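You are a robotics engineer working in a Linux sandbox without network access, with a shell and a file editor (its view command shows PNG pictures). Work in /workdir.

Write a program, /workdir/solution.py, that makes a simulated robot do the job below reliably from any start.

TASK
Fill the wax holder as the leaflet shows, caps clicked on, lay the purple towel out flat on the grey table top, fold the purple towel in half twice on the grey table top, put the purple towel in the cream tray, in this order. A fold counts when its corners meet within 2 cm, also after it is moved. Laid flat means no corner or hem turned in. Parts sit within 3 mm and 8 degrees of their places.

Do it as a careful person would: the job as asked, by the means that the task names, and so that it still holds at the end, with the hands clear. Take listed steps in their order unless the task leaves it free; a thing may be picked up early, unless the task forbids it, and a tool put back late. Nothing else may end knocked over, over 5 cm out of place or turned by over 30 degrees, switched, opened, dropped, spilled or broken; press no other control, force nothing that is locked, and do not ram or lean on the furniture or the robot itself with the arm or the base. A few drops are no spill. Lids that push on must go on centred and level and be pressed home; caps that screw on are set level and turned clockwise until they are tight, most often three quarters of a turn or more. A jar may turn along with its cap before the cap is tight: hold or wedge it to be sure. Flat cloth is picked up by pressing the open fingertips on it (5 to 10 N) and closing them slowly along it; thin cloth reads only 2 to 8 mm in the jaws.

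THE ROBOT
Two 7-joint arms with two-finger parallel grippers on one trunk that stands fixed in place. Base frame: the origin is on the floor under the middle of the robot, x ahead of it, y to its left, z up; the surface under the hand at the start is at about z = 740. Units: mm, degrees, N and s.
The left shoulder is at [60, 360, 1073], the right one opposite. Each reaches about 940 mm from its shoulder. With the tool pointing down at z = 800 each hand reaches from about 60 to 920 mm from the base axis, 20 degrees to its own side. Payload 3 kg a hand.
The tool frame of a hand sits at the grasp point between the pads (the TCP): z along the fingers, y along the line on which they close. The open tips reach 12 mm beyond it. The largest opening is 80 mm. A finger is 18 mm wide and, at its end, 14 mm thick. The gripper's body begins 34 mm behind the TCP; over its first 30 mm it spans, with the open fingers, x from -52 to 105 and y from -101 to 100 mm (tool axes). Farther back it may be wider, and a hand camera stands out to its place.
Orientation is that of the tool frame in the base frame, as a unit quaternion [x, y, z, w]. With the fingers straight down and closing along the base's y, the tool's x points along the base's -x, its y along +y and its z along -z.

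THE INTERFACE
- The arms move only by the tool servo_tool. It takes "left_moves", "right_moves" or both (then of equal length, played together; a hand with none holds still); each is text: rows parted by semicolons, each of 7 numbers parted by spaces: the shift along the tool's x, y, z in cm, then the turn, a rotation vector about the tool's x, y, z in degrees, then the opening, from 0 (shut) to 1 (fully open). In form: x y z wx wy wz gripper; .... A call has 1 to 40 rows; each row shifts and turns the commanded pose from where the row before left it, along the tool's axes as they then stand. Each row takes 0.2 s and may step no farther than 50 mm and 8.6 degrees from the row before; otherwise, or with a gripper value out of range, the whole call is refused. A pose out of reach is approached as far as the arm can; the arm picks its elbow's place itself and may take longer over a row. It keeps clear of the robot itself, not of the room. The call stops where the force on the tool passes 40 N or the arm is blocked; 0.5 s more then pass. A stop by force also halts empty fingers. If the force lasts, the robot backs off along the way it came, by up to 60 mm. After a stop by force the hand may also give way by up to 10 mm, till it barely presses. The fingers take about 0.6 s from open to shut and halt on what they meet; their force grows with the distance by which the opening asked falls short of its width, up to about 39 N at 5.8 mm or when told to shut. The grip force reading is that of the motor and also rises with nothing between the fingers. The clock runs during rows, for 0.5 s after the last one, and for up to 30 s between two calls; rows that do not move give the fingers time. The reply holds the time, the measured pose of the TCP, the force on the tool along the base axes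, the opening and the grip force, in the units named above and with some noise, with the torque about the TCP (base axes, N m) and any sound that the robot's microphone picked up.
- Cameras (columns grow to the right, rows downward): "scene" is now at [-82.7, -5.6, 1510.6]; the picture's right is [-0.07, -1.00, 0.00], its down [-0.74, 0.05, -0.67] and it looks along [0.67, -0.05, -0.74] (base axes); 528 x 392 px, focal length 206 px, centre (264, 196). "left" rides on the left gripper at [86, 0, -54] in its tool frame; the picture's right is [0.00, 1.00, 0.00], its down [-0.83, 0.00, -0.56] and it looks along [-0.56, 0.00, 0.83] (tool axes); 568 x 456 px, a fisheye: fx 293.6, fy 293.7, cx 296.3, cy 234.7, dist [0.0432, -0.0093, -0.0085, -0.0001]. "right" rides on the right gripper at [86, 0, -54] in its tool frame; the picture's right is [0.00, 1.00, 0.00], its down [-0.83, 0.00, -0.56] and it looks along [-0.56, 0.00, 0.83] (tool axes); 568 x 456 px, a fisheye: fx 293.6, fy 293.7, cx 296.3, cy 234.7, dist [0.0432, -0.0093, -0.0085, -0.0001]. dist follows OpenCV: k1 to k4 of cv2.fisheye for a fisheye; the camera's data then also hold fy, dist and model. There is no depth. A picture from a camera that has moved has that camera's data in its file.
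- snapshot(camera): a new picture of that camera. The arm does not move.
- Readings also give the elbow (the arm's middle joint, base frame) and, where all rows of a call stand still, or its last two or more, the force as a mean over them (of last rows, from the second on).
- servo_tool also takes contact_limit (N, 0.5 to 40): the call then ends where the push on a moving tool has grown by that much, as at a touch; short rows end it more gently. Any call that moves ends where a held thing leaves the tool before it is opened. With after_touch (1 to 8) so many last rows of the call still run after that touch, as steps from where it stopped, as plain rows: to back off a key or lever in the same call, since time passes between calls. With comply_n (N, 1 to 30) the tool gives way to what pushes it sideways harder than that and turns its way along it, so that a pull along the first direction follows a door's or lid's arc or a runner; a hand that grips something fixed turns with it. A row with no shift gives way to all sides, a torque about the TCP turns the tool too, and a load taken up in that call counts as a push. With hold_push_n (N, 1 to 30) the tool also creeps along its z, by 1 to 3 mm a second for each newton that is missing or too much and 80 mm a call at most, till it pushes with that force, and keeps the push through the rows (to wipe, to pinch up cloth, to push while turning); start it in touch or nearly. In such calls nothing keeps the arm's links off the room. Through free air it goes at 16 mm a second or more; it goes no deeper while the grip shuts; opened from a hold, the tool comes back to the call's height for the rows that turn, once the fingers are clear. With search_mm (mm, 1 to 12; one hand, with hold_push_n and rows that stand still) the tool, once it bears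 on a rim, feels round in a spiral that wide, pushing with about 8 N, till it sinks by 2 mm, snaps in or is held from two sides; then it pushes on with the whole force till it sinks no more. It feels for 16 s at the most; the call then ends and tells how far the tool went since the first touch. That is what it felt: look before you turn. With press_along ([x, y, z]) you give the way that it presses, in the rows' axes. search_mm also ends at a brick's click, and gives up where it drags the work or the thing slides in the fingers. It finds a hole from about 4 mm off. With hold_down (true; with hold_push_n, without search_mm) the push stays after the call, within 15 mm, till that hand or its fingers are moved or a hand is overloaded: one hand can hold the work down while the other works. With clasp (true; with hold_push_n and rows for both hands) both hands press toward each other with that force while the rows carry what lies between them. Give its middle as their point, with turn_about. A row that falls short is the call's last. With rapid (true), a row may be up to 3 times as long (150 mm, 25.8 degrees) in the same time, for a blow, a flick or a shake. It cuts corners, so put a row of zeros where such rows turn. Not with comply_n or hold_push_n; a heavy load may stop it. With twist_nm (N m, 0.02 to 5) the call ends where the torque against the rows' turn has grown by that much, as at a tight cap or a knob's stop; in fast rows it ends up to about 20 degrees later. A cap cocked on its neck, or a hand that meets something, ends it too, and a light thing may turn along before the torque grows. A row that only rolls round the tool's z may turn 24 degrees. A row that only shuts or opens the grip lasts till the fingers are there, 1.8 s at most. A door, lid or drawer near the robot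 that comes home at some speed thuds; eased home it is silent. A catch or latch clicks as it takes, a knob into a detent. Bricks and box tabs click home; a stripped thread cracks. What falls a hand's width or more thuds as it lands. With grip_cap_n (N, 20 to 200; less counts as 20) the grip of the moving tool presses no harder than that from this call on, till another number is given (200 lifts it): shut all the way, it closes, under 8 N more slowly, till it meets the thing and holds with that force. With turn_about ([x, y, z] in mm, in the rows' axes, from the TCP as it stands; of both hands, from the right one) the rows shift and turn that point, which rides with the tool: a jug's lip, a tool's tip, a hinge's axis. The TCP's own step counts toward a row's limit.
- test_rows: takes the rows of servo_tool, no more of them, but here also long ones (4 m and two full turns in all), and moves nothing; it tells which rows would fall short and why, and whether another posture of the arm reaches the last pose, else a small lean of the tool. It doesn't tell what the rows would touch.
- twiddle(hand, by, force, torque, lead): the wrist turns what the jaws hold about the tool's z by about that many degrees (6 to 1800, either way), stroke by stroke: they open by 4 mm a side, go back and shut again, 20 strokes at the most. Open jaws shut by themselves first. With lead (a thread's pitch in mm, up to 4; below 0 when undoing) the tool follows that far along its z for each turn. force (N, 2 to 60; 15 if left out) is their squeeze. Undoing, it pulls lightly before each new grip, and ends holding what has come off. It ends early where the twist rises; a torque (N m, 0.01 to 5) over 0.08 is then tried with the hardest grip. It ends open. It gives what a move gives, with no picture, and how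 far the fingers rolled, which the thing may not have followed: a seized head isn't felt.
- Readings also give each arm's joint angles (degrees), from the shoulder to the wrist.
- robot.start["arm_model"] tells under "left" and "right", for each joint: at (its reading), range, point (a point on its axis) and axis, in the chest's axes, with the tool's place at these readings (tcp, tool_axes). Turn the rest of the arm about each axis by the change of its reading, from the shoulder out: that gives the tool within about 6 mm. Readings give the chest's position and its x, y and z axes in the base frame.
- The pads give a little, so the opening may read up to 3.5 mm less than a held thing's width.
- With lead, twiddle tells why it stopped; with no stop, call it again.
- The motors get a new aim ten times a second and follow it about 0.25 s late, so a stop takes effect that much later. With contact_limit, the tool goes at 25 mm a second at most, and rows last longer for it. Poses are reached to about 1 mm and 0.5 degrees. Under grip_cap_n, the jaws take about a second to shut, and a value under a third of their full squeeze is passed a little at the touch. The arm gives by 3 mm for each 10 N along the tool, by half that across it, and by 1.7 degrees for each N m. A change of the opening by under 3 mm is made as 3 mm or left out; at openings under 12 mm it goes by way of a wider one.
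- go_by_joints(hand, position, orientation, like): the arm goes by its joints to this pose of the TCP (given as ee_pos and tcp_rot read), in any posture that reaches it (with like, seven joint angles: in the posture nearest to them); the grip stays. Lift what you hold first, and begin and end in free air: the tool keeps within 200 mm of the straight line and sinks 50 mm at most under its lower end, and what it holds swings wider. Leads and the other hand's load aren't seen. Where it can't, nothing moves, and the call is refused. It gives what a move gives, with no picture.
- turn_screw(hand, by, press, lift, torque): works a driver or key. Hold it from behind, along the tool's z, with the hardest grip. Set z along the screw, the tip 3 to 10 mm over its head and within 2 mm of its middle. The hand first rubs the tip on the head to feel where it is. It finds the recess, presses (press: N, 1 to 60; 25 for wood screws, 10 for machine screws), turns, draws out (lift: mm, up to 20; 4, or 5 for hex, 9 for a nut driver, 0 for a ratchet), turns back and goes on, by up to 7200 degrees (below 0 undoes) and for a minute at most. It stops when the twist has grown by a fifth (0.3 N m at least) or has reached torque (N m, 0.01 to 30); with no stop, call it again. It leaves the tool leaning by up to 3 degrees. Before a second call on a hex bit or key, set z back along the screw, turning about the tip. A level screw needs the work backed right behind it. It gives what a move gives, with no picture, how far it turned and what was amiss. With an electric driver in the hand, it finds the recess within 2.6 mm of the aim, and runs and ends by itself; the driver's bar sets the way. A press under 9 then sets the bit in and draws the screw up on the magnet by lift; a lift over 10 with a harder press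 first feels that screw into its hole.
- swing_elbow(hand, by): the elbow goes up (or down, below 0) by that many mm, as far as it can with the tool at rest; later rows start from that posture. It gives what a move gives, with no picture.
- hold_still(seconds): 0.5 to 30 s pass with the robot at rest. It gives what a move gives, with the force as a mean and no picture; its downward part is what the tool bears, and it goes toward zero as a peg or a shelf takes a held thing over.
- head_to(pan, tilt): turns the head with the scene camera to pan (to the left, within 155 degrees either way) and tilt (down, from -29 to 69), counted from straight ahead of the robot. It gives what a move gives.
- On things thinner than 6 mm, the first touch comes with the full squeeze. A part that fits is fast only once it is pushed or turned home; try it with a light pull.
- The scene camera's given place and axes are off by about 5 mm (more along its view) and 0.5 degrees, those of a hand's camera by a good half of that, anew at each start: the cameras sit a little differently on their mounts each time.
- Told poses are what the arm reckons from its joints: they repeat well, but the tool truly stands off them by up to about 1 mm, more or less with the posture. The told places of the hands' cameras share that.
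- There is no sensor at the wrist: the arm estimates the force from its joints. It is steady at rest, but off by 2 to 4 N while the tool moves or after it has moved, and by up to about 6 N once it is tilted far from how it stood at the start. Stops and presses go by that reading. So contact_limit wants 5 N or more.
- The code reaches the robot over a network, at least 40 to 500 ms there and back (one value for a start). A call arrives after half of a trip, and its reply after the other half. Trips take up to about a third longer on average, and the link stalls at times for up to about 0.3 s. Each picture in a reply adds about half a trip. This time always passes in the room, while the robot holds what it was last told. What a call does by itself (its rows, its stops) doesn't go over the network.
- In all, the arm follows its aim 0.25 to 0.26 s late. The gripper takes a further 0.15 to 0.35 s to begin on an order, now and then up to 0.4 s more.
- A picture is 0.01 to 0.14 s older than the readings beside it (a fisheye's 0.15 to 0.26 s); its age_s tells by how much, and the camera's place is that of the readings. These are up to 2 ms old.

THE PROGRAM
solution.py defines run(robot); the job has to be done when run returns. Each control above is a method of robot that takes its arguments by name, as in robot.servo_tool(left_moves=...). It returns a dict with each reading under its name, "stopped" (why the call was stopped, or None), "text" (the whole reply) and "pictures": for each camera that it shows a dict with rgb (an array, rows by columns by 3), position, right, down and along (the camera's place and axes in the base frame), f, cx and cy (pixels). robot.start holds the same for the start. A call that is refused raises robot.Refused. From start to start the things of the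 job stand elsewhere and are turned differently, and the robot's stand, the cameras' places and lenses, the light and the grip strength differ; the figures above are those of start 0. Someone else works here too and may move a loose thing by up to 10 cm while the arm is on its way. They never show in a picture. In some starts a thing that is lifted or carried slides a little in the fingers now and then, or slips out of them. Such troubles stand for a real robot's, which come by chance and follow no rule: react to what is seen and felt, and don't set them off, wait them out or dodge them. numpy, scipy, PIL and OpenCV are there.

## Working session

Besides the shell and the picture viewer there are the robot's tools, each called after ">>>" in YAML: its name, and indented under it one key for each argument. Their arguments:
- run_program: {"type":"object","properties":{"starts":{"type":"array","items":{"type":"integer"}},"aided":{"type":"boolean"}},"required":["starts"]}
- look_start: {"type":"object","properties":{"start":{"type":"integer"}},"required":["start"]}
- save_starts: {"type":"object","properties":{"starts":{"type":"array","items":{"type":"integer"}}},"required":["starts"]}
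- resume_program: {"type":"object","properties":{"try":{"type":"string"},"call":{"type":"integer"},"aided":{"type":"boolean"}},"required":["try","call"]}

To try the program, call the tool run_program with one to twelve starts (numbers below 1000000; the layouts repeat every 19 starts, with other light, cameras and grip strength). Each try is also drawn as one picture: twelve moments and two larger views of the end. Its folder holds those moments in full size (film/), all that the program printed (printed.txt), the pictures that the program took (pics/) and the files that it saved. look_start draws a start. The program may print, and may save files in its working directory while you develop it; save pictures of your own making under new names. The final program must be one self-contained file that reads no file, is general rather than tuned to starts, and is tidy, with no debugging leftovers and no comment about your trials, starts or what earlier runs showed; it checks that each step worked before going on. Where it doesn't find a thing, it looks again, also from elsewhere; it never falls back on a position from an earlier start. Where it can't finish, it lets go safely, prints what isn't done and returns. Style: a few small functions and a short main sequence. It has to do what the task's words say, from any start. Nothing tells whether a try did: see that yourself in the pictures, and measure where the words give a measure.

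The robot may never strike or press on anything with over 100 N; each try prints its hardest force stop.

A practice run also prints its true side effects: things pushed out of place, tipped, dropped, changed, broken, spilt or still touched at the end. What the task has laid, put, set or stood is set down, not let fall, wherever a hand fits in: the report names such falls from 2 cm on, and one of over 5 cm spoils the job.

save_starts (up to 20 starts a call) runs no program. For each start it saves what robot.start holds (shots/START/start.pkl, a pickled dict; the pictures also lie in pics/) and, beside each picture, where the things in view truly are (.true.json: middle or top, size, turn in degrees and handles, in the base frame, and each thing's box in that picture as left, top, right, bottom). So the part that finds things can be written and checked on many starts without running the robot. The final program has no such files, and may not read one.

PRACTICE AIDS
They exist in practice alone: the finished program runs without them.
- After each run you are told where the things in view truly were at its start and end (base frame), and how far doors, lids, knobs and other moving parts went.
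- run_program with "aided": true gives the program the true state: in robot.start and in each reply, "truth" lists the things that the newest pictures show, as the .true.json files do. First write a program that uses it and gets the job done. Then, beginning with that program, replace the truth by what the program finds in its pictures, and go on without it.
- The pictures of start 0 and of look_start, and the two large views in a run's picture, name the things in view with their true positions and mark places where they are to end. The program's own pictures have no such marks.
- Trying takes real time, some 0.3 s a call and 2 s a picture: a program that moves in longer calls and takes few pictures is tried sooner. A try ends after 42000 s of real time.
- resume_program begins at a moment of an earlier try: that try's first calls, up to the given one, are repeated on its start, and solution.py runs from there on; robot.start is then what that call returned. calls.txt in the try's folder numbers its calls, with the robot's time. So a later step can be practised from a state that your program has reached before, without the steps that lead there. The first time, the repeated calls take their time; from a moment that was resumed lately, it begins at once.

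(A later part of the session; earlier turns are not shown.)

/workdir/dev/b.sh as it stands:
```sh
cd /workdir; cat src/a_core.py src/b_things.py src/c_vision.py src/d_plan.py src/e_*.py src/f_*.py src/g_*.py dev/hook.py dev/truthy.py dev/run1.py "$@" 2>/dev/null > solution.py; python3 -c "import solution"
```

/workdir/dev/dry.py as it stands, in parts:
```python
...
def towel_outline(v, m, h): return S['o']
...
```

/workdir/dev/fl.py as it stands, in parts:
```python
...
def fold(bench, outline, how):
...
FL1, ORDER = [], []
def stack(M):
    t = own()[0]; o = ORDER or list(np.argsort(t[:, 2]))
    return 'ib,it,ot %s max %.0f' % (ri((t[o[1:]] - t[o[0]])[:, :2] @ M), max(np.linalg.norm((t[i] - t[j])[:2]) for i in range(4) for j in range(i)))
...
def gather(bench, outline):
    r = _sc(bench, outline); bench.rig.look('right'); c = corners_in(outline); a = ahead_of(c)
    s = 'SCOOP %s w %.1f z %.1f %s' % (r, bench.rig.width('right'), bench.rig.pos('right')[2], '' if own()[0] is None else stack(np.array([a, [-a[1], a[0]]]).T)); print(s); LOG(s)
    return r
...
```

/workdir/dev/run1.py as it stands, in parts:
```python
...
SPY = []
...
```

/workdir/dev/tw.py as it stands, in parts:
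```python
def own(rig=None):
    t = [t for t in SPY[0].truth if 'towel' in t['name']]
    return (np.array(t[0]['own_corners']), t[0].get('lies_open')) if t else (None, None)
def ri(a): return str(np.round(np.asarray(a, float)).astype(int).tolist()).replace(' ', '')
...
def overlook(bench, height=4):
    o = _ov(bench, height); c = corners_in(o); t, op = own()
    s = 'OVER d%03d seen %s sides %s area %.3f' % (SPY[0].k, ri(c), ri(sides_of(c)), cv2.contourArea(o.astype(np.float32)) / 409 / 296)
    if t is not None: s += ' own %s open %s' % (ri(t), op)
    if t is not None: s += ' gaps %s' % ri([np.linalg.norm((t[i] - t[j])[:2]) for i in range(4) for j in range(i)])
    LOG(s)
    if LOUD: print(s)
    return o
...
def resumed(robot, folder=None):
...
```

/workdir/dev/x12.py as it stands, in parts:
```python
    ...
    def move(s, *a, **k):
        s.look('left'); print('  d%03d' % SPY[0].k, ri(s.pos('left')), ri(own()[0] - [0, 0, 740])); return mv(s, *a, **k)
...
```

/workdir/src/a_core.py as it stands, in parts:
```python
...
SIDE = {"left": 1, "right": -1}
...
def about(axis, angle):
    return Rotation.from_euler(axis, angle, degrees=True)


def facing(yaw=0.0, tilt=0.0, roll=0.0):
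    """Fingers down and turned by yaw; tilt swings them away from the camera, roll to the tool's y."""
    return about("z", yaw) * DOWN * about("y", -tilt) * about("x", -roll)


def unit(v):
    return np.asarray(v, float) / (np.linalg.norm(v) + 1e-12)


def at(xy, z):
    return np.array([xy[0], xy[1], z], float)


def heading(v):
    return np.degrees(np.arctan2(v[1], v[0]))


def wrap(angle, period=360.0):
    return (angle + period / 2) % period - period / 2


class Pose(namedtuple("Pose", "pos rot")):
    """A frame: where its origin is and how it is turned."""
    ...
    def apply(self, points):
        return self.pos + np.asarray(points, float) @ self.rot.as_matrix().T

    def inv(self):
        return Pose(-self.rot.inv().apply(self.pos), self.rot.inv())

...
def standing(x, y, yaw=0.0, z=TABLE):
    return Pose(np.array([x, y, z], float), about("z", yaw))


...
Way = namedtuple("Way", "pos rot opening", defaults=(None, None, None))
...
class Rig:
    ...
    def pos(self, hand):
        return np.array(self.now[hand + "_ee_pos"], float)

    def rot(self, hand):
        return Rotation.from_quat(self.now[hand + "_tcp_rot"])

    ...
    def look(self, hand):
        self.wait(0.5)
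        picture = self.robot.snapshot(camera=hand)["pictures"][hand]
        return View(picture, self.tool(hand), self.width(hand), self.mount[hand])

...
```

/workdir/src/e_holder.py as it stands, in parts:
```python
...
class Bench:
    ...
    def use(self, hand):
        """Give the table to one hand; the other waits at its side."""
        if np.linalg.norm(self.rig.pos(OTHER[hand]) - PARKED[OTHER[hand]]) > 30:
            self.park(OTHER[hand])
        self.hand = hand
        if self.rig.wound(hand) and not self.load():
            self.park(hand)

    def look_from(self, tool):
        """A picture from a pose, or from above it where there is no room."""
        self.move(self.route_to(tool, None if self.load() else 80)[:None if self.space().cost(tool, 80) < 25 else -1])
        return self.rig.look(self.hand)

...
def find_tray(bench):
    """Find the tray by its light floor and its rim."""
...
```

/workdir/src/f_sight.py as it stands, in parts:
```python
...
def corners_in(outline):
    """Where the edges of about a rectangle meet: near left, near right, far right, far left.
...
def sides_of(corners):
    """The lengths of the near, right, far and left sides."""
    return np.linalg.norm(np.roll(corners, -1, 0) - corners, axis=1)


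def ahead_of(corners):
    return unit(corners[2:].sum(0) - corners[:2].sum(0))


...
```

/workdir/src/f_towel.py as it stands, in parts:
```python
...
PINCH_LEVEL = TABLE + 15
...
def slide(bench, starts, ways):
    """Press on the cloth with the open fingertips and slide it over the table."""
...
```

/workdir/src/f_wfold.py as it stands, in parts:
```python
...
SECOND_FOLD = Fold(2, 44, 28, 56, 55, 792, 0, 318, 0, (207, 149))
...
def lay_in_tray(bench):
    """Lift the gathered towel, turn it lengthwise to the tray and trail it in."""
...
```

>>> resume_program:
  try: "049_start171"
  call: 517
  aided: true

```text
start 171: the program ran to its end; ended at 1084 s after 76 calls; force stops 0; side effects: none; picture: runs/088_start171/film.png
truly, at the start (base frame, mm): wooden holder middle [481.0, 319.0, 757.0], turned -90.0 degrees; yellow wax cartridge middle [759.0, 122.0, 800.0], turned 152.0 degrees; pink wax cartridge middle [592.0, 348.0, 800.0], turned -95.0 degrees; green oil bottle middle [751.0, 357.0, 788.0], turned -103.0 degrees; blue talc shaker middle [667.0, 192.0, 780.0], turned 85.0 degrees; cartridge cap middle [614.0, 282.0, 753.0], turned -4.0 degrees; cartridge cap middle [600.0, 142.0, 753.0], turned -19.0 degrees; talc cap middle [625.0, 460.0, 748.0], turned -159.0 degrees; purple towel middle [575.0, -109.0, 766.0], its own corners [[517.0, -181.0, 743.0], [609.0, -105.0, 742.0], [653.0, 21.0, 756.0], [438.0, -98.0, 744.0]], 27% lying open; grey table top top [760.0, -50.0, 740.0], turned -90.0 degrees; cream tray inside top [565.0, -385.0, 744.0], turned -90.0 degrees; cream tray middle [565.0, -385.0, 754.0], turned -90.0 degrees; waxing leaflet middle [933.0, 91.0, 873.0], turned -82.0 degrees
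truly, at the end (base frame, mm): wooden holder middle [481.0, 319.0, 757.0], turned -90.0 degrees; yellow wax cartridge middle [514.0, 355.0, 806.0], turned 90.0 degrees; pink wax cartridge middle [514.0, 283.0, 806.0], turned -90.0 degrees; green oil bottle middle [454.0, 354.0, 794.0], turned -59.0 degrees; blue talc shaker middle [456.0, 282.0, 786.0], turned -179.0 degrees; cartridge cap middle [514.0, 355.0, 859.0], turned 90.0 degrees; cartridge cap middle [514.0, 283.0, 859.0], turned -90.0 degrees; talc cap middle [456.0, 282.0, 825.0], turned -33.0 degrees; purple towel middle [563.0, -6.0, 755.0], its own corners [[636.0, 91.0, 743.0], [641.0, 89.0, 748.0], [636.0, 82.0, 759.0], [601.0, 95.0, 743.0]], 27% lying open; grey table top top [760.0, -50.0, 740.0], turned -90.0 degrees; cream tray inside top [565.0, -385.0, 744.0], turned -90.0 degrees; waxing leaflet middle [933.0, 91.0, 873.0], turned -82.0 degrees
F2 w[6.5, 14.3] pre far[11,0] near[10,5] | L252 seen[10,3] mid[9,-2] end[-41,-26] moved[-2,1] | ib,it,ot [[9,-2],[9,4],[-10,-6]] max 21
F2 ib,it,ot [[9,-3],[9,3],[-10,-5]] max 21 z [3,8,14,21] [199,148,203,151] [613,8] 4 call 36
 w 12.5
   gripped [[0,0,0],[9,-2,5],[9,4,11],[-10,-6,18]] [51,147,-20]
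   hung [[0,0,0],[22,1,30],[16,8,28],[2,18,40]] [42,-1,-188]
   laid [[0,0,0],[23,7,0],[23,14,5],[11,8,18]] [42,130,-72]
moved ib,it,ot [[22,6],[23,13],[10,6]] max 26 z [3,3,8,22] [204,146,202,157] [571,-10] 3 call 56
 w 13.0
   gripped [[0,0,0],[22,7,0],[22,12,5],[11,4,20]] [34,135,-22]
   hung [[0,0,0],[47,5,34],[46,16,39],[45,42,56]] [10,-10,-196]
   laid [[0,0,0],[36,-5,0],[41,-6,5],[36,-14,15]] [20,145,-72]
moved ib,it,ot [[35,-4],[40,-6],[35,-13]] max 40 z [3,3,8,19] [208,125,206,156] [565,-13] 0 call 76
```

```bash
cd /workdir && head -c 1500 dev/x13.py; echo; grep -n "def find_tray" -A16 src/*.py; grep -h "TRAY\|^F2\|^F1" runs/08[03]*/printed.txt | cut -c1-260; cat > dev/x16.py <<'E'
def tframe(bench): return bench.tray * standing(0, 0, 90 if bench.tray.pos[0] > 520 else -90, 0)
def ts(tag, bench):
    v = bench.look_from(Pose(at(bench.tray.pos[:2] + [60, 0], 960), facing(0, -20))); o = towel_outline([v], bench.towel, 18); f = tframe(bench)
    o = f.inv().apply(np.insert(o, 2, 740, axis=1))[:, :2]; t = own()[0]
    print(tag, stack(f.rot.as_matrix()[:2, :2]), 'z', ri(t[ORDER, 2] - 744), 'ob', ri(f.inv().apply(t[ORDER[0]])[:2]), 'box', ri(o.min(0)), ri(o.max(0)), 'call', SPY[0].n); return o
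def jog(bench, o, axis, D):
    rig, f = bench.rig, tframe(bench); e = np.eye(3)[axis]; wall = (114, 134)[axis]
    mid = at((o.min(0) + o.max(0)) / 2, 0); mid[axis] = 0; mid[1 - axis] += 15
    yaw = wrap(heading(f.rot.apply(e)), 180); R = facing(yaw if yaw > -45 else yaw + 180)
    a = f.apply(mid + e * (o.min(0)[axis] - wall) / 2); b = f.apply(mid + e * (wall - D - 9))
    rig.move({'right': [Way(at(a, 850), R, 70), Way(at(a, 790))]}); rig.move({'right': [Way(at(a, 759))]}, step=5, contact_limit=6)
    rig.move({'right': [Way(at(b, 759))]}, step=6); rig.look('right'); print('   pushed', own()[0] is not None and stack(f.rot.as_matrix()[:2, :2]))
    rig.move({'right': [Way(at(b + 12 * unit(a - b), 759)), Way(at(b + 12 * unit(a - b), 850))]}, step=15)
def run(robot):
    bench = resumed(robot); rig = bench.rig; bench.towel = (rig.pos('left') + rig.pos('right'))[:2] / 2
    try:
        outline = fold(bench, overlook(bench, 10), SECOND_FOLD); find_tray(bench)
        gather(bench, outline); lay_in_tray(bench); o = ts('tray', bench)
        for axis, D in ((0, 142), (1, 200), (0, 130), (1, 190)):
            jog(bench, o, axis, D); o = ts('jog%d %d' % (axis, D), bench)
    except Surprise as e: print(repr(e))
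E
sh dev/b.sh dev/tw.py dev/fl.py dev/x16.py
```

```text
def zs(tag, bench, look=True):
    if look: bench.rig.look('left')
    t = own()[0]; print(tag, stack(np.eye(2)), 'z', ri(t[ORDER, 2] - 740), 'd%03d' % SPY[0].k, 'w', [bench.rig.width(h) for h in SIDE])
def double_over(bench, outline, offset=0, opening=80, push=8, course=((90, 885, 0), (70, 858, 0), (20, 835, 5), (-25, 803, 12), (-60, 788, 18))):
    rig, corners = bench.rig, corners_in(outline); ahead = ahead_of(corners)
    pre = own()[0]; far = np.argsort(-pre[:, 0])[:2]; near = np.argsort(pre[:, 0])[:2]
    ot, it = sorted(far, key=lambda i: -pre[i, 2]); ob, ib = sorted(near, key=lambda i: -pre[i, 2]); ORDER[:] = [ob, ib, it, ot]
    print('pre ib-ob', ri((pre[ib] - pre[ob])[:2] * [-1, 1]), 'it-ot', ri((pre[it] - pre[ot])[:2]))
    mids = lambda c: (c[:2] + c[:1:-1]) / 2
    rig.move({h: [Way(*t, 80)] for h, t in hem_poses(mids(corners), ahead, (0, 0), 28, 900, 0).items()})
    corners = corners_below(bench, 2); ahead = ahead_of(corners)
    print('mid err', ri(mids(corners)[0] - pre[:, :2].mean(0)))
    ok = pinch(bench, hem_poses(mids(corners), ahead, (offset, 0), 28, PINCH_LEVEL + 7, 0), opening, push, 0); zs('pinch %s' % ok, bench)
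    stop = lambda x, z, lean: {h: Way(*t) for h, t in hem_poses(mids(corners), ahead, (x, 0), 28, z, lean).items()}
    carry(bench, in_step([stop(0, 840, 0), stop(0, 890, 0), stop(*course[0])])); zs('hang', bench)
    carry(bench, in_step([stop(*c) for c in course[1:3]]), step=10); zs('trail', bench)
    carry(bench, in_step([stop(*c) for 
src/e_holder.py:126:def find_tray(bench):
src/e_holder.py-127-    """Find the tray by its light floor and its rim."""
src/e_holder.py-128-    bench.use("right")
src/e_holder.py-129-    x, views = max(bench.corner[0] + 230, 440), []
src/e_holder.py-130-    for y in (-380, -260, -500):
src/e_holder.py-131-        views += bench.views_from([(x, y, 0, -25), (x - 40, y + 50, 90, -25)])
src/e_holder.py-132-        light = evidence(views, "white", 4) * (room_on_table(bench.corner, bench.things([TRAY])) > 24)
src/e_holder.py-133-        outline = largest_patch(light > 0.35 * ndimage.uniform_filter(light, 25).max(), GRID)
src/e_holder.py-134-        middle, sides, yaw = cv2.minAreaRect(outline.astype(np.float32))
src/e_holder.py-135-        found = fit(views, TRAY, standing(*middle, wrap(yaw + 90 * (sides[0] < sides[1]), 180)))
src/e_holder.py-136-        if np.allclose(sorted(sides), [215, 260], atol=40) and found.score > 0.25:
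src/e_holder.py-137-            bench.tray = found.pose
src/e_holder.py-138-            return
src/e_holder.py-139-    raise Failed("the tray can't be found")
src/e_holder.py-140-
src/e_holder.py-141-
src/e_holder.py-142-def holder_views(bench, height):
F1 w[4.9, 4.6] | l L379 seen[4,0] end[-41,-43] moved[0,0] err[1,-15] | r L381 seen[1,1] end[-35,18] moved[5,1] err[6,-7]
F2 w[6.1, 12.1] pre far[6,6] near[15,-1] | L265 seen[-4,8] mid[-18,7] end[-70,-19] moved[0,0] | ib,it,ot [[-18,7],[-6,7],[-45,17]] max 48
TRAY ib,it,ot [[-12,4],[-3,1],[-45,11]] max 46
F1 w[4.5, 4.5] | l L379 seen[1,0] end[-48,-43] moved[0,0] err[-4,-15] | r L379 seen[2,0] end[-34,17] moved[3,1] err[1,-11]
F2 w[7.5, 9.5] pre far[9,2] near[14,-5] | L257 seen[10,2] mid[9,-2] end[-44,-32] moved[0,0] | ib,it,ot [[9,-1],[5,-16],[-2,-11]] max 17
TRAY ib,it,ot [[6,6],[7,-16],[-1,-4]] max 22
F1 w[4.5, 4.8] | l L380 seen[3,1] end[-42,-42] moved[0,0] err[6,-11] | r L380 seen[1,0] end[-34,19] moved[4,2] err[0,-8]
F2 w[6.7, 8.3] pre far[7,0] near[11,5] | L256 seen[11,1] mid[6,-1] end[-47,-30] moved[0,-7] | ib,it,ot [[0,-1],[93,-209],[-29,-125]] max 229
F1 w[4.9, 3.7] | l L379 seen[2,-2] end[-42,-47] moved[0,1] err[-2,-23] | r L380 seen[5,-2] end[-30,15] moved[6,1] err[11,-9]
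F2 w[6.0, 7.4] pre far[-5,-16] near[22,-5] | L258 seen[0,2] mid[0,-12] end[-64,-29] moved[1,0] | ib,it,ot [[-1,-12],[-14,-3],[-39,-3]] max 39
TRAY ib,it,ot [[-6,-3],[-12,-4],[-27,-4]] max 27
F1 w[4.5, 4.5] | l L379 seen[7,0] end[-35,-42] moved[0,0] err[10,-15] | r L378 seen[4,-2] end[-31,16] moved[10,1] err[5,-14]
F2 w[4.8, 6.4] pre far[12,6] near[16,8] | L249 seen[12,6] mid[12,5] end[-39,-20] moved[0,0] | ib,it,ot [[13,6],[4,10],[-11,1]] max 24
TRAY ib,it,ot [[15,4],[8,1],[-10,-1]] max 25
F1 w[4.5, 4.5] | l L379 seen[5,-1] end[-41,-44] moved[0,1] err[8,-21] | r L381 seen[1,1] end[-35,20] moved[4,1] err[0,-10]
F2 w[6.7, 7.3] pre far[10,-2] near[19,4] | L259 seen[5,5] mid[3,-2] end[-44,-24] moved[0,0] | ib,it,ot [[3,3],[0,10],[-19,6]] max 22
TRAY ib,it,ot [[-1,7],[1,17],[-21,25]] max 33
F1 w[2.8, 3.1] | l L393 seen[3,2] end[-29,-42] moved[0,0] err[-5,-12] | r L372 seen[1,1] end[-42,18] moved[0,0] err[-3,-10]
F1 w[4.0, 4.8] | l L380 seen[0,1] end[-47,-42] moved[0,0] err[-2,-15] | r L379 seen[0,-1] end[-38,16] moved[1,0] err[-3,-12]
F2 w[6.5, 11.5] pre far[11,-4] near[15,-1] | L267 seen[8,7] mid[11,-4] end[-32,-21] moved[0,0] | ib,it,ot [[11,0],[2,-5],[-13,-5]] max 25
TRAY ib,it,ot [[13,-7],[5,-11],[-6,2]] max 21
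F1 w[3.4, 2.9] | l L396 seen[1,1] end[-32,-42] moved[0,0] err[0,-15] | r L396 seen[0,-1] end[-23,17] moved[1,1] err[-6,-13]
F2 w[5.0, 14.7] pre far[13,-7] near[15,-1] | L263 seen[10,5] mid[12,-7] end[-30,-21] moved[0,0] | ib,it,ot [[12,-7],[18,1],[3,3]] max 18
TRAY ib,it,ot [[5,0],[12,3],[-4,16]] max 21
F1 w[3.6, 2.9] | l L392 seen[-1,-1] end[-37,-45] moved[10,-4] err[-15,-14] | r L392 seen[3,-2] end[-22,15] moved[5,-2] err[4,-12]
F2 w[7.1, 7.6] pre far[11,4] near[15,-15] | L253 seen[6,4] mid[6,1] end[-49,-23] moved[0,0] | ib,it,ot [[6,1],[8,-14],[-12,0]] max 24
TRAY ib,it,ot [[-2,3],[1,-1],[-18,12]] max 23
```

>>> resume_program:
  try: "049_start171"
  call: 517
  aided: true

```text
start 171: the program ran to its end; ended at 1128 s after 93 calls; force stops 0; side effects: none; picture: runs/089_start171/film.png
truly, at the start (base frame, mm): wooden holder middle [481.0, 319.0, 757.0], turned -90.0 degrees; yellow wax cartridge middle [759.0, 122.0, 800.0], turned 152.0 degrees; pink wax cartridge middle [592.0, 348.0, 800.0], turned -95.0 degrees; green oil bottle middle [751.0, 357.0, 788.0], turned -103.0 degrees; blue talc shaker middle [667.0, 192.0, 780.0], turned 85.0 degrees; cartridge cap middle [614.0, 282.0, 753.0], turned -4.0 degrees; cartridge cap middle [600.0, 142.0, 753.0], turned -19.0 degrees; talc cap middle [625.0, 460.0, 748.0], turned -159.0 degrees; purple towel middle [575.0, -109.0, 766.0], its own corners [[517.0, -181.0, 743.0], [609.0, -105.0, 742.0], [653.0, 21.0, 756.0], [438.0, -98.0, 744.0]], 27% lying open; grey table top top [760.0, -50.0, 740.0], turned -90.0 degrees; cream tray inside top [565.0, -385.0, 744.0], turned -90.0 degrees; cream tray middle [565.0, -385.0, 754.0], turned -90.0 degrees; waxing leaflet middle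 [933.0, 91.0, 873.0], turned -82.0 degrees
truly, at the end (base frame, mm): wooden holder middle [481.0, 319.0, 757.0], turned -90.0 degrees; yellow wax cartridge middle [514.0, 355.0, 806.0], turned 90.0 degrees; pink wax cartridge middle [514.0, 283.0, 806.0], turned -90.0 degrees; green oil bottle middle [454.0, 354.0, 794.0], turned -59.0 degrees; blue talc shaker middle [456.0, 282.0, 786.0], turned -179.0 degrees; cartridge cap middle [514.0, 355.0, 859.0], turned 90.0 degrees; cartridge cap middle [514.0, 283.0, 859.0], turned -90.0 degrees; talc cap middle [456.0, 282.0, 825.0], turned -33.0 degrees; purple towel middle [532.0, -345.0, 756.0], its own corners [[443.0, -273.0, 752.0], [438.0, -274.0, 757.0], [444.0, -287.0, 765.0], [433.0, -278.0, 747.0]], 26% lying open; grey table top top [760.0, -50.0, 740.0], turned -90.0 degrees; cream tray inside top [565.0, -385.0, 744.0], turned -90.0 degrees; cream tray middle [565.0, -385.0, 754.0], turned -90.0 degrees
F2 w[6.5, 14.3] pre far[11,0] near[10,5] | L252 seen[10,2] mid[9,-2] end[-39,-27] moved[-1,0] | ib,it,ot [[9,-2],[11,4],[-9,-6]] max 22
SCOOP True w 14.8 z 760.9 ib,it,ot [[16,1],[13,11],[13,1]] max 17
tray ib,it,ot [[11,-12],[9,-7],[-4,-16]] max 16 z [3,8,14,21] ob [66,103] box [-75,-113] [77,101] call 57
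   pushed ib,it,ot [[9,-12],[8,-7],[-5,-15]] max 16
jog0 142 ib,it,ot [[9,-12],[8,-7],[-5,-15]] max 16 z [3,8,14,21] ob [104,104] box [-39,-114] [113,102] call 66
   pushed ib,it,ot [[11,-11],[9,-6],[-4,-16]] max 16
jog1 200 ib,it,ot [[11,-11],[9,-6],[-4,-16]] max 16 z [3,8,14,21] ob [100,130] box [-43,-84] [114,127] call 75
   pushed ib,it,ot [[4,-13],[4,-8],[-6,-16]] max 17
jog0 130 ib,it,ot [[5,-13],[4,-8],[-7,-15]] max 17 z [3,8,14,23] ob [108,132] box [-36,-86] [115,129] call 84
   pushed ib,it,ot [[5,-10],[4,-5],[-9,-11]] max 14
jog1 190 ib,it,ot [[5,-10],[4,-5],[-9,-11]] max 14 z [3,8,13,21] ob [108,132] box [-39,-75] [114,135] call 93
```

```bash
cd /workdir && cat > dev/last.py <<'E'
import sys, glob
from PIL import Image
d = glob.glob('/workdir/runs/%s*' % sys.argv[1])[0]; fs = sorted(glob.glob(d + '/pics/*.png'), key=lambda f: int(f.split('/')[-1].split('_')[0]))
ims = [Image.open(fs[int(k)]) for k in sys.argv[2:]]; n = min(3, len(ims))
W = Image.new('RGB', (568 * n, 456 * ((len(ims) + 2) // 3)))
for i, m in enumerate(ims): W.paste(m, (568 * (i % 3), 456 * (i // 3)))
W.save('/workdir/dev/a.png')
E
python3 dev/last.py 089 -9 -7 -4 -3 -2 -1
```

```text
(no output)
```

View /workdir/dev/a.png

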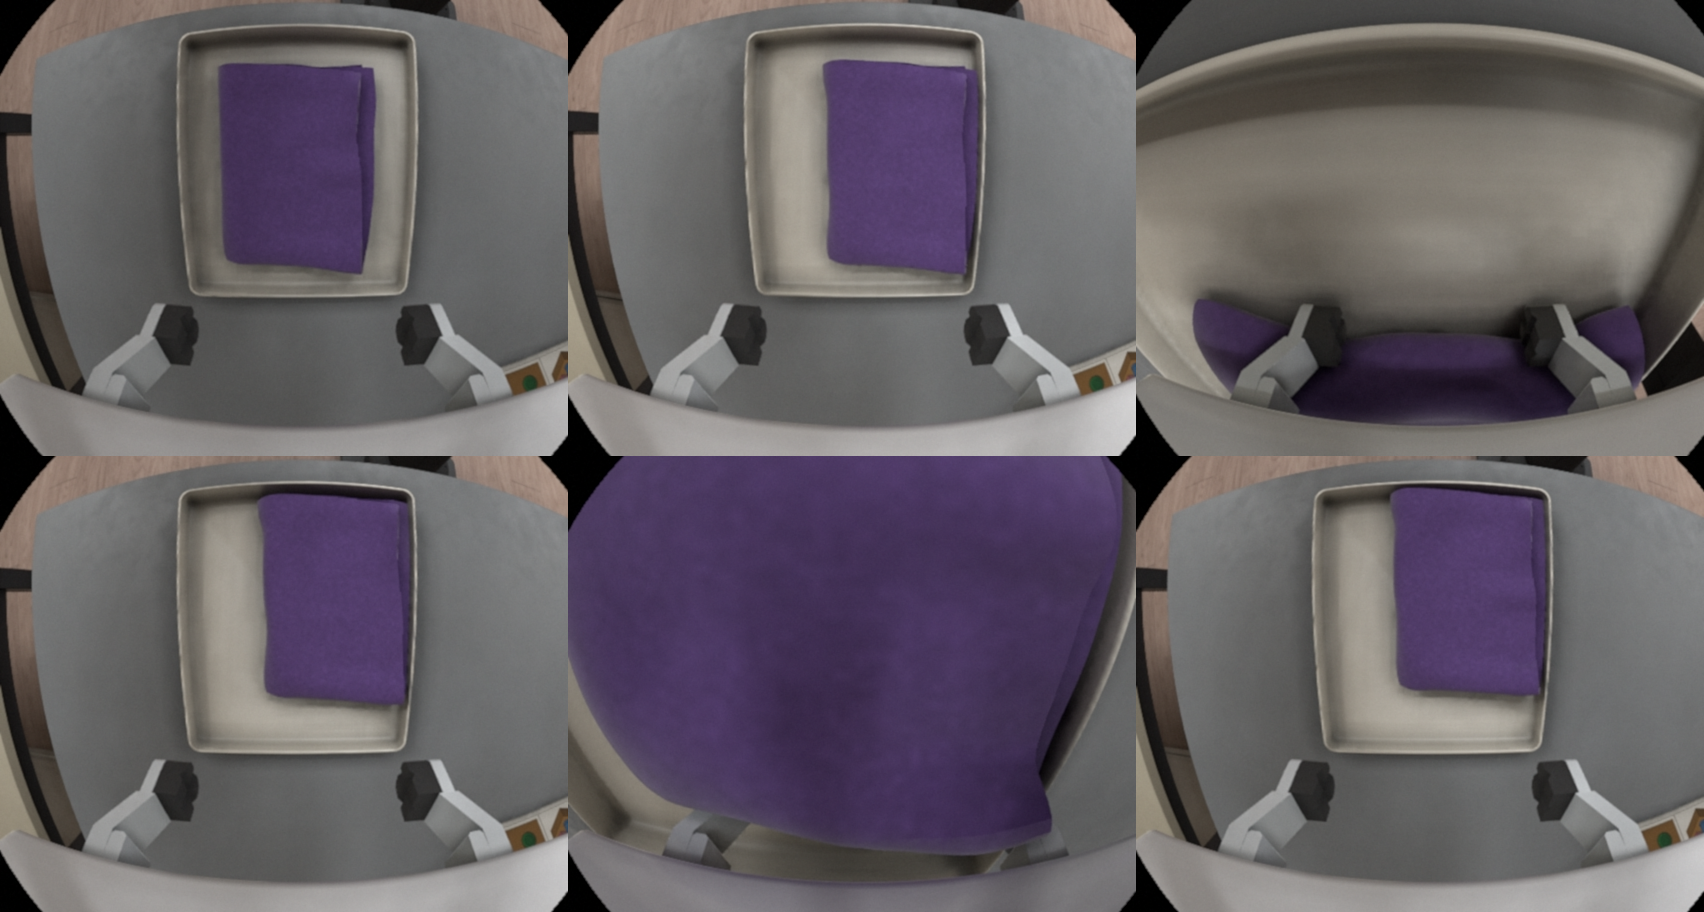

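```bash
cd /workdir && sed -i 's/overlook(bench, 10), SECOND_FOLD)/overlook(bench, 10), SECOND_FOLD._replace(length=326, aside=12))/; s/((0, 142), (1, 200), (0, 130), (1, 190))/((0, 125), (1, 185), (0, 110), (1, 168), (0, 110))/; s/mid\[1 - axis\] += 15/mid[1 - axis] += (35, 15)[axis]/' dev/x16.py && cat >> dev/x16.py <<'E'
def is_folded(o, h): return True
E
sh dev/b.sh dev/tw.py dev/fl.py dev/x16.py
```

```text
(no output)
```

>>> resume_program:
  try: "049_start171"
  call: 517
  aided: true

```text
start 171: the program ran to its end; ended at 1146 s after 102 calls; force stops 1, the hardest at 60 N; side effects: wx tray was pushed out of place; picture: runs/090_start171/film.png
truly, at the start (base frame, mm): wooden holder middle [481.0, 319.0, 757.0], turned -90.0 degrees; yellow wax cartridge middle [759.0, 122.0, 800.0], turned 152.0 degrees; pink wax cartridge middle [592.0, 348.0, 800.0], turned -95.0 degrees; green oil bottle middle [751.0, 357.0, 788.0], turned -103.0 degrees; blue talc shaker middle [667.0, 192.0, 780.0], turned 85.0 degrees; cartridge cap middle [614.0, 282.0, 753.0], turned -4.0 degrees; cartridge cap middle [600.0, 142.0, 753.0], turned -19.0 degrees; talc cap middle [625.0, 460.0, 748.0], turned -159.0 degrees; purple towel middle [575.0, -109.0, 766.0], its own corners [[517.0, -181.0, 743.0], [609.0, -105.0, 742.0], [653.0, 21.0, 756.0], [438.0, -98.0, 744.0]], 27% lying open; grey table top top [760.0, -50.0, 740.0], turned -90.0 degrees; cream tray inside top [565.0, -385.0, 744.0], turned -90.0 degrees; cream tray middle [565.0, -385.0, 754.0], turned -90.0 degrees; waxing leaflet middle [933.0, 91.0, 873.0], turned -82.0 degrees
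truly, at the end (base frame, mm): wooden holder middle [481.0, 319.0, 757.0], turned -90.0 degrees; yellow wax cartridge middle [514.0, 355.0, 806.0], turned 90.0 degrees; pink wax cartridge middle [514.0, 283.0, 806.0], turned -90.0 degrees; green oil bottle middle [454.0, 354.0, 794.0], turned -59.0 degrees; blue talc shaker middle [456.0, 282.0, 786.0], turned -179.0 degrees; cartridge cap middle [514.0, 355.0, 859.0], turned 90.0 degrees; cartridge cap middle [514.0, 283.0, 859.0], turned -90.0 degrees; talc cap middle [456.0, 282.0, 825.0], turned -33.0 degrees; purple towel middle [476.0, -331.0, 761.0], its own corners [[387.0, -285.0, 755.0], [374.0, -282.0, 762.0], [385.0, -290.0, 808.0], [386.0, -285.0, 747.0]], 23% lying open; grey table top top [760.0, -50.0, 740.0], turned -90.0 degrees; cream tray inside top [462.0, -390.0, 744.0], turned -88.0 degrees; cream tray middle [462.0, -390.0, 754.0], turned -88.0 degrees
F2 w[6.5, 13.8] pre far[11,0] near[10,5] | L251 seen[11,2] mid[10,-2] end[-43,-15] moved[1,0] | ib,it,ot [[10,-2],[2,13],[-16,4]] max 27
SCOOP True w 16.1 z 761.6 ib,it,ot [[8,-3],[3,6],[1,-1]] max 9
tray ib,it,ot [[5,3],[-2,15],[-18,4]] max 23 z [3,9,12,22] ob [72,81] box [-77,-114] [79,95] call 57
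   pushed ib,it,ot [[0,0],[1,13],[-6,4]] max 13
jog0 125 ib,it,ot [[-1,0],[0,13],[-12,5]] max 14 z [3,8,15,33] ob [112,72] box [-38,-125] [116,92] call 66
   pushed ib,it,ot [[0,0],[-1,13],[-13,5]] max 14
jog1 185 ib,it,ot [[-1,0],[-1,13],[-13,5]] max 14 z [3,8,14,31] ob [106,133] box [-38,-65] [113,151] call 75
   pushed ib,it,ot [[0,0],[1,13],[-11,1]] max 17
jog0 110 ib,it,ot [[1,0],[4,13],[-2,2]] max 14 z [3,12,18,59] ob [101,131] box [-27,-66] [125,157] call 84
   pushed ib,it,ot [[1,-1],[4,12],[-2,1]] max 13
jog1 168 ib,it,ot [[1,-1],[4,12],[-2,1]] max 13 z [3,11,17,59] ob [99,179] box [-27,-21] [123,172] call 93
   pushed ib,it,ot [[0,-1],[1,12],[-11,0]] max 17
jog0 110 ib,it,ot [[0,-1],[3,12],[-5,1]] max 14 z [3,11,18,64] ob [100,179] box [-22,-21] [126,172] call 102
```

```bash
cd /workdir && sed -n '58,100p' runs/090*/log.txt | grep -v "^ " | cut -c1-210 | sed 's/ j\[[^]]*\]//' | tail -32; python3 dev/last.py 090 -11 -10 -9 -8 -7 -5
```

```text
44 servo_tool {'contact_limit': 10} | r n6 [635.5,85.6,761.5] F[-0.7,-0.4,1.8] w80.1/0.1 t1022.7 ["stopped in row 6 (right hand): the force on the tool changed by as much as was asked; t
45 servo_tool {'hold_push_n': 9} | r n4 [635.5,85.7,760.3] F[-4.2,-2.7,9.2] w79.8/0.1 t1024.2 []
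46 servo_tool {'hold_push_n': 9} | r n16 [637.1,57.3,761.6] F[0.7,2.4,7.5] w16.1/28.6 t1028.2 []
47 servo_tool {} | r n1 [637.2,57.3,761.6] F[0.3,2.2,7.2] w16.1/29.1 t1029.2 []
48 hold_still {'seconds': 0.5} t1030.4 []
49 snapshot {'camera': 'right'} tNone 
50 servo_tool {} | r n40 [626.3,-362.1,890.2] F[1.4,-2.1,0.3] w14.3/23.0 t1039.4 []
51 servo_tool {} | r n13 [471.0,-360.1,777.2] F[1.1,-1.0,3.3] w14.3/23.3 t1042.7 []
52 servo_tool {'hold_push_n': 5} | r n4 [470.4,-360.2,775.9] F[0.8,-1.1,3.9] w14.3/23.2 t1044.2 []
53 servo_tool {'hold_push_n': 5} | r n18 [506.6,-360.8,771.0] F[-2.3,-1.7,3.2] w79.6/0.1 t1048.5 []
54 servo_tool {} | r n6 [507.0,-360.5,859.9] F[-0.3,-1.9,-0.3] w79.8/0.0 t1050.4 []
55 servo_tool {} | r n20 [625.4,-384.3,960.0] F[0.5,-0.2,0.5] w79.8/0.0 t1055.2 []
56 hold_still {'seconds': 0.5} t1056.4 []
57 snapshot {'camera': 'right'} tNone 
58 servo_tool {} | r n16 [541.1,-480.1,790.4] F[0.4,-0.6,1.8] w69.7/0.1 t1060.7 []
59 servo_tool {'contact_limit': 6} | r n7 [539.3,-480.1,758.5] F[1.3,-1.4,2.0] w69.7/0.0 t1062.9 []
60 servo_tool {} | r n13 [539.8,-405.0,758.5] F[-0.2,-3.7,0.1] w69.7/0.1 t1066.2 []
61 hold_still {'seconds': 0.5} t1067.3 []
62 snapshot {'camera': 'right'} tNone 
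63 servo_tool {} | r n8 [540.1,-417.0,850.0] F[0.6,-0.6,0.7] w69.7/0.0 t1070.0 []
64 servo_tool {} | r n21 [625.1,-384.0,960.5] F[-1.8,-1.0,0.0] w79.8/0.0 t1075.3 []
65 hold_still {'seconds': 0.5} t1076.5 []
66 snapshot {'camera': 'right'} tNone 
67 servo_tool {} | r n7 [695.5,-332.1,789.2] F[1.1,-2.0,0.2] w69.7/0.1 t1079.1 []
68 servo_tool {'contact_limit': 6} | r n7 [695.8,-331.3,780.8] F[0.7,-0.5,2.2] w69.7/0.1 t1080.7 ["stopped in row 5 (right hand): the force on the tool changed by as much as was asked; th
69 servo_tool {} | r n13 [634.8,-331.1,779.9] F[10.4,-1.7,36.0] w69.7/0.1 t1084.0 []
70 hold_still {'seconds': 0.5} t1085.2 []
71 snapshot {'camera': 'right'} tNone 
72 servo_tool {} | r n9 [634.1,-331.0,780.2] F[4.0,-1.0,13.0] w69.7/0.2 t1086.5 ['stopped in row 2 (right hand): the force on the tool passed its limit at 60 N (the readings are from afte
73 servo_tool {} | r n12 [626.9,-385.8,958.2] F[0.7,-0.6,0.8] w79.8/0.0 t1090.0 []
74 hold_still {'seconds': 0.5} t1091.2 []
75 snapshot {'camera': 'right'} tNone 
```

View /workdir/dev/a.png

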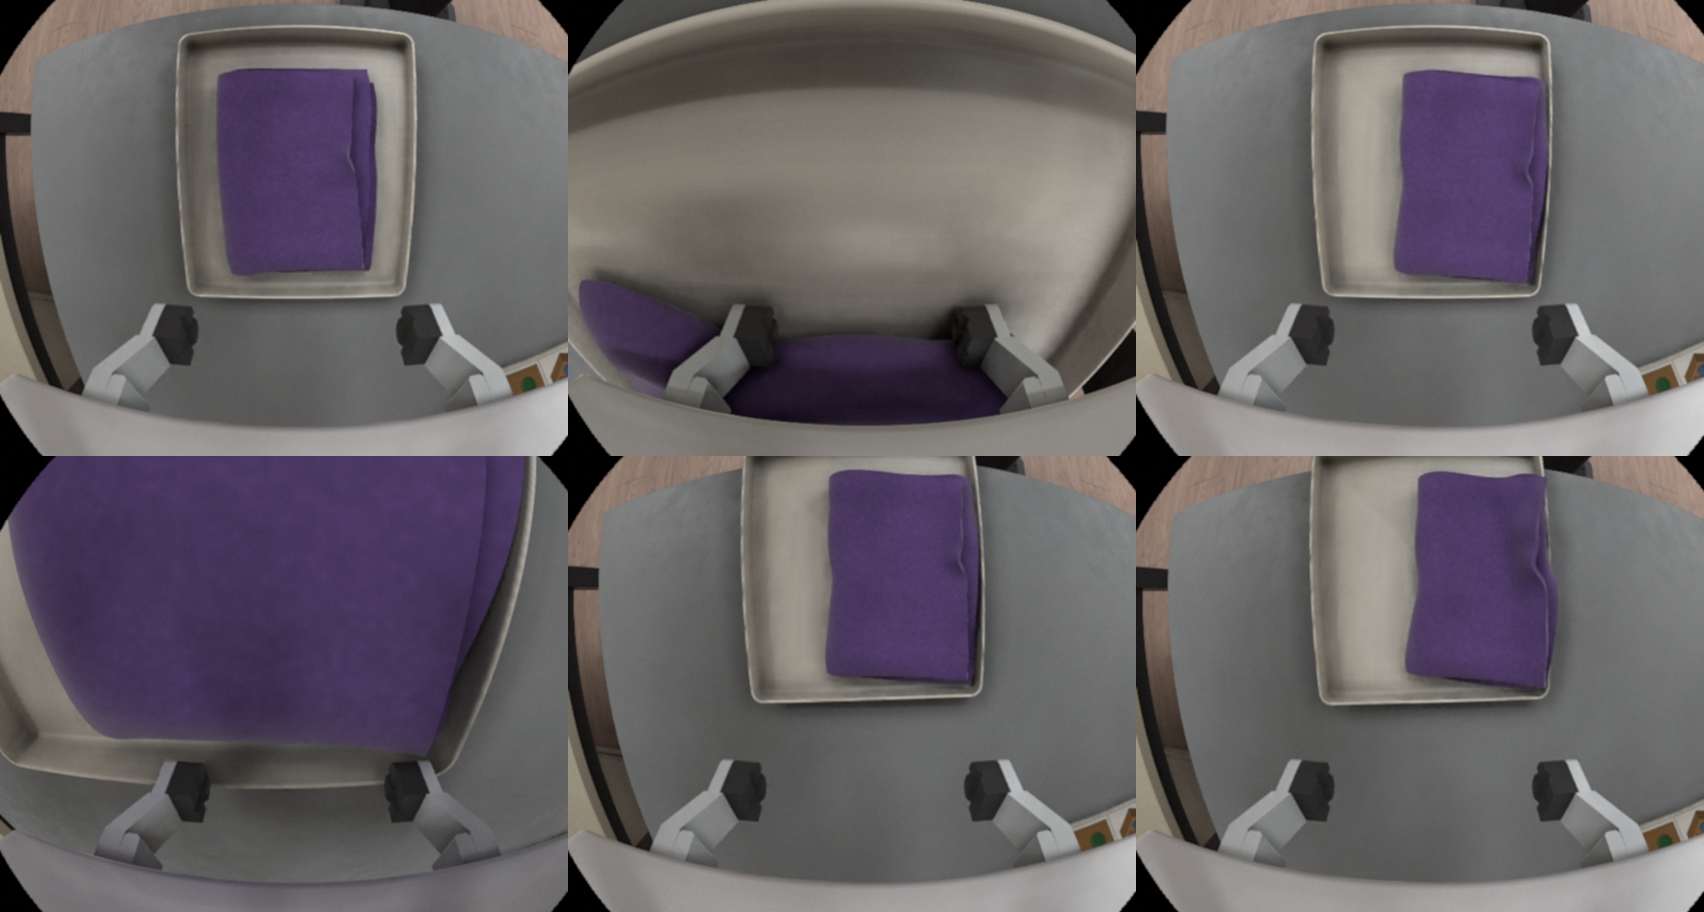

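```bash
cd /workdir && cat > dev/x17.py <<'E'
def is_folded(o, h): return True
def zs(tag, bench, turn=0):
    o = overlook(bench, 18); c = corners_in(o); a = about('z', turn).apply(at(ahead_of(c), 0))[:2]
    t = own()[0]; print(tag, stack(np.array([a, [-a[1], a[0]]]).T), 'z', ri(t[ORDER, 2] - 740), ri(sides_of(c)), ri(c.mean(0)), ri(heading(a)), 'call', SPY[0].n); return o
def pat(bench, outline, width, along):
    rig, c = bench.rig, corners_in(outline); f = standing(*c.mean(0), heading(ahead_of(c))); wide = sides_of(c)[::2].max() + 24
    def ways(*stops): return {h: [Way(f.apply([along, s * (w / 2 + 9), z]), f.rot * facing(-90 * s, 4), 60) for w, z in stops] for h, s in SIDE.items()}
    print('  ', rig.move(ways((wide, 90), (wide, 45))), rig.move(ways((wide, 14.5)), step=5, contact_limit=6), rig.move(ways((width, 14.5)), step=3), ri(rig.pos('left') - rig.pos('right')))
    rig.look('left'); rig.look('right')
    rig.move(ways((wide, 15), (wide, 90)), step=12)
def run(robot):
    bench = resumed(robot); rig = bench.rig; bench.towel = (rig.pos('left') + rig.pos('right'))[:2] / 2
    try:
        o = fold(bench, overlook(bench, 10), SECOND_FOLD._replace(length=326, aside=12))
        pat(bench, o, 188, 25); o = zs('pat lateral', bench)
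        c = corners_in(o); start = Pose(at(c.mean(0), PINCH_LEVEL + 14), facing(heading(ahead_of(c)))); bench.use('right'); bench.towel = np.array([560., -10])
        slide(bench, {'right': start}, {'right': [Way(bench.towel, facing(95)), Way(bench.towel, facing(90))]}); o = zs('spun', bench, 90)
        for w in (132, 122):
            pat(bench, o, w, -48); o = zs('pat along', bench, 90)
    except Surprise as e: print(repr(e))
E
sh dev/b.sh dev/tw.py dev/fl.py dev/x17.py
```

```text
(no output)
```

>>> resume_program:
  try: "049_start171"
  call: 517
  aided: true

```text
start 171: the program ran to its end; ended at 1083 s after 82 calls; force stops 0; side effects: none; picture: runs/091_start171/film.png
truly, at the start (base frame, mm): wooden holder middle [481.0, 319.0, 757.0], turned -90.0 degrees; yellow wax cartridge middle [759.0, 122.0, 800.0], turned 152.0 degrees; pink wax cartridge middle [592.0, 348.0, 800.0], turned -95.0 degrees; green oil bottle middle [751.0, 357.0, 788.0], turned -103.0 degrees; blue talc shaker middle [667.0, 192.0, 780.0], turned 85.0 degrees; cartridge cap middle [614.0, 282.0, 753.0], turned -4.0 degrees; cartridge cap middle [600.0, 142.0, 753.0], turned -19.0 degrees; talc cap middle [625.0, 460.0, 748.0], turned -159.0 degrees; purple towel middle [575.0, -109.0, 766.0], its own corners [[517.0, -181.0, 743.0], [609.0, -105.0, 742.0], [653.0, 21.0, 756.0], [438.0, -98.0, 744.0]], 27% lying open; grey table top top [760.0, -50.0, 740.0], turned -90.0 degrees; cream tray inside top [565.0, -385.0, 744.0], turned -90.0 degrees; cream tray middle [565.0, -385.0, 754.0], turned -90.0 degrees; waxing leaflet middle [933.0, 91.0, 873.0], turned -82.0 degrees
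truly, at the end (base frame, mm): wooden holder middle [481.0, 319.0, 757.0], turned -90.0 degrees; yellow wax cartridge middle [514.0, 355.0, 806.0], turned 90.0 degrees; pink wax cartridge middle [514.0, 283.0, 806.0], turned -90.0 degrees; green oil bottle middle [454.0, 354.0, 794.0], turned -59.0 degrees; blue talc shaker middle [456.0, 282.0, 786.0], turned -179.0 degrees; cartridge cap middle [514.0, 355.0, 859.0], turned 90.0 degrees; cartridge cap middle [514.0, 283.0, 859.0], turned -90.0 degrees; talc cap middle [456.0, 282.0, 825.0], turned -33.0 degrees; purple towel middle [563.0, -8.0, 752.0], its own corners [[475.0, 67.0, 747.0], [461.0, 67.0, 750.0], [464.0, 48.0, 763.0], [473.0, 61.0, 743.0]], 27% lying open; grey table top top [760.0, -50.0, 740.0], turned -90.0 degrees; cream tray inside top [565.0, -385.0, 744.0], turned -90.0 degrees; cream tray middle [565.0, -385.0, 754.0], turned -90.0 degrees; waxing leaflet middle [933.0, 91.0, 873.0], turned -82.0 degrees
F2 w[7.0, 14.8] pre far[11,0] near[10,5] | L251 seen[11,3] mid[10,-2] end[-43,-15] moved[1,0] | ib,it,ot [[9,-1],[4,11],[-16,1]] max 25
   True False True [-12,206,-2]
pat lateral ib,it,ot [[9,-3],[2,10],[-18,3]] max 27 z [3,9,10,22] [196,147,198,155] [611,12] 4 call 42
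spun ib,it,ot [[9,-2],[3,10],[-18,6]] max 28 z [3,9,10,22] [150,201,145,207] [563,-10] 90 call 56
   True True True [0,149,0]
pat along ib,it,ot [[6,-3],[5,11],[-15,8]] max 24 z [3,7,9,23] [147,203,145,209] [562,-10] 90 call 69
   True True True [-1,140,0]
pat along ib,it,ot [[6,-2],[6,12],[-13,9]] max 22 z [3,7,10,23] [146,204,145,210] [562,-10] 89 call 82
```

```bash
cd /workdir && grep "contact_limit': 6" runs/091*/log.txt | cut -c1-330 | sed 's/ j\[[^]]*\]//g'; python3 dev/last.py 091 -14 -13 -12 -4 -3 -2
```

```text
31 servo_tool {'contact_limit': 6} | l n7 [629.9,133.4,756.5] F[2.1,1.4,-0.5] w59.8/0.1 | r n7 [644.1,-105.6,757.0] F[-2.2,-1.9,4.4] w59.8/0.1 t998.0 ["stopped in row 7 (right hand): the force on the tool changed by as much as was asked; the commanded pose now lies on the row
48 servo_tool {'contact_limit': 6} | r n5 [610.2,11.3,769.7] F[0.1,-0.5,3.1] w80.1/0.0 t1030.2 []
58 servo_tool {'contact_limit': 6} | l n7 [515.8,86.0,754.8] F[1.7,1.9,0.4] w59.8/0.1 | r n7 [514.5,-106.1,754.4] F[-0.4,-2.0,1.0] w60.1/0.0 t1051.4 []
71 servo_tool {'contact_limit': 6} | l n7 [514.1,83.7,753.8] F[2.4,1.4,1.3] w59.8/0.0 | r n7 [514.8,-105.9,755.0] F[1.1,-1.8,1.9] w60.1/0.0 t1069.7 []
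```

View /workdir/dev/a.png

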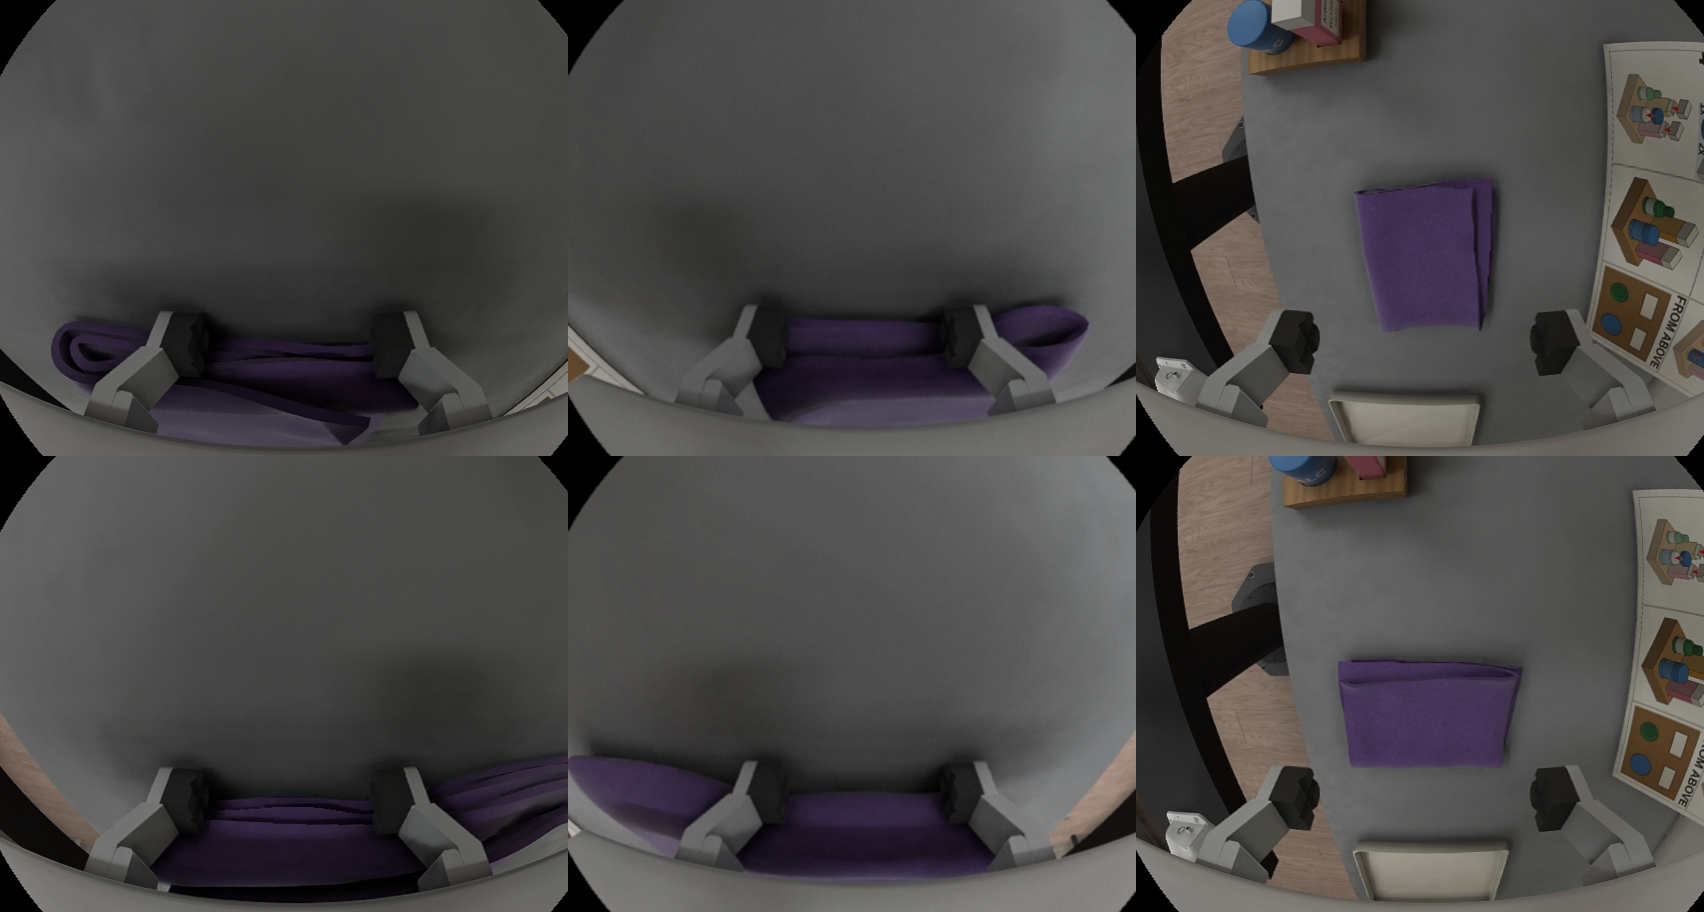

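```bash
cd /workdir && sed -i 's/facing(-90 \* s, 4), 60)/facing(-90 * s, 9 * (width < 150)), 44)/; s/pat(bench, o, 188, 25)/pat(bench, o, 170, 25)/; s/(132, 122)/(110, 98)/; s/w, -48)/w, -56)/' dev/x17.py && sh dev/b.sh dev/tw.py dev/fl.py dev/x17.py
```

```text
(no output)
```

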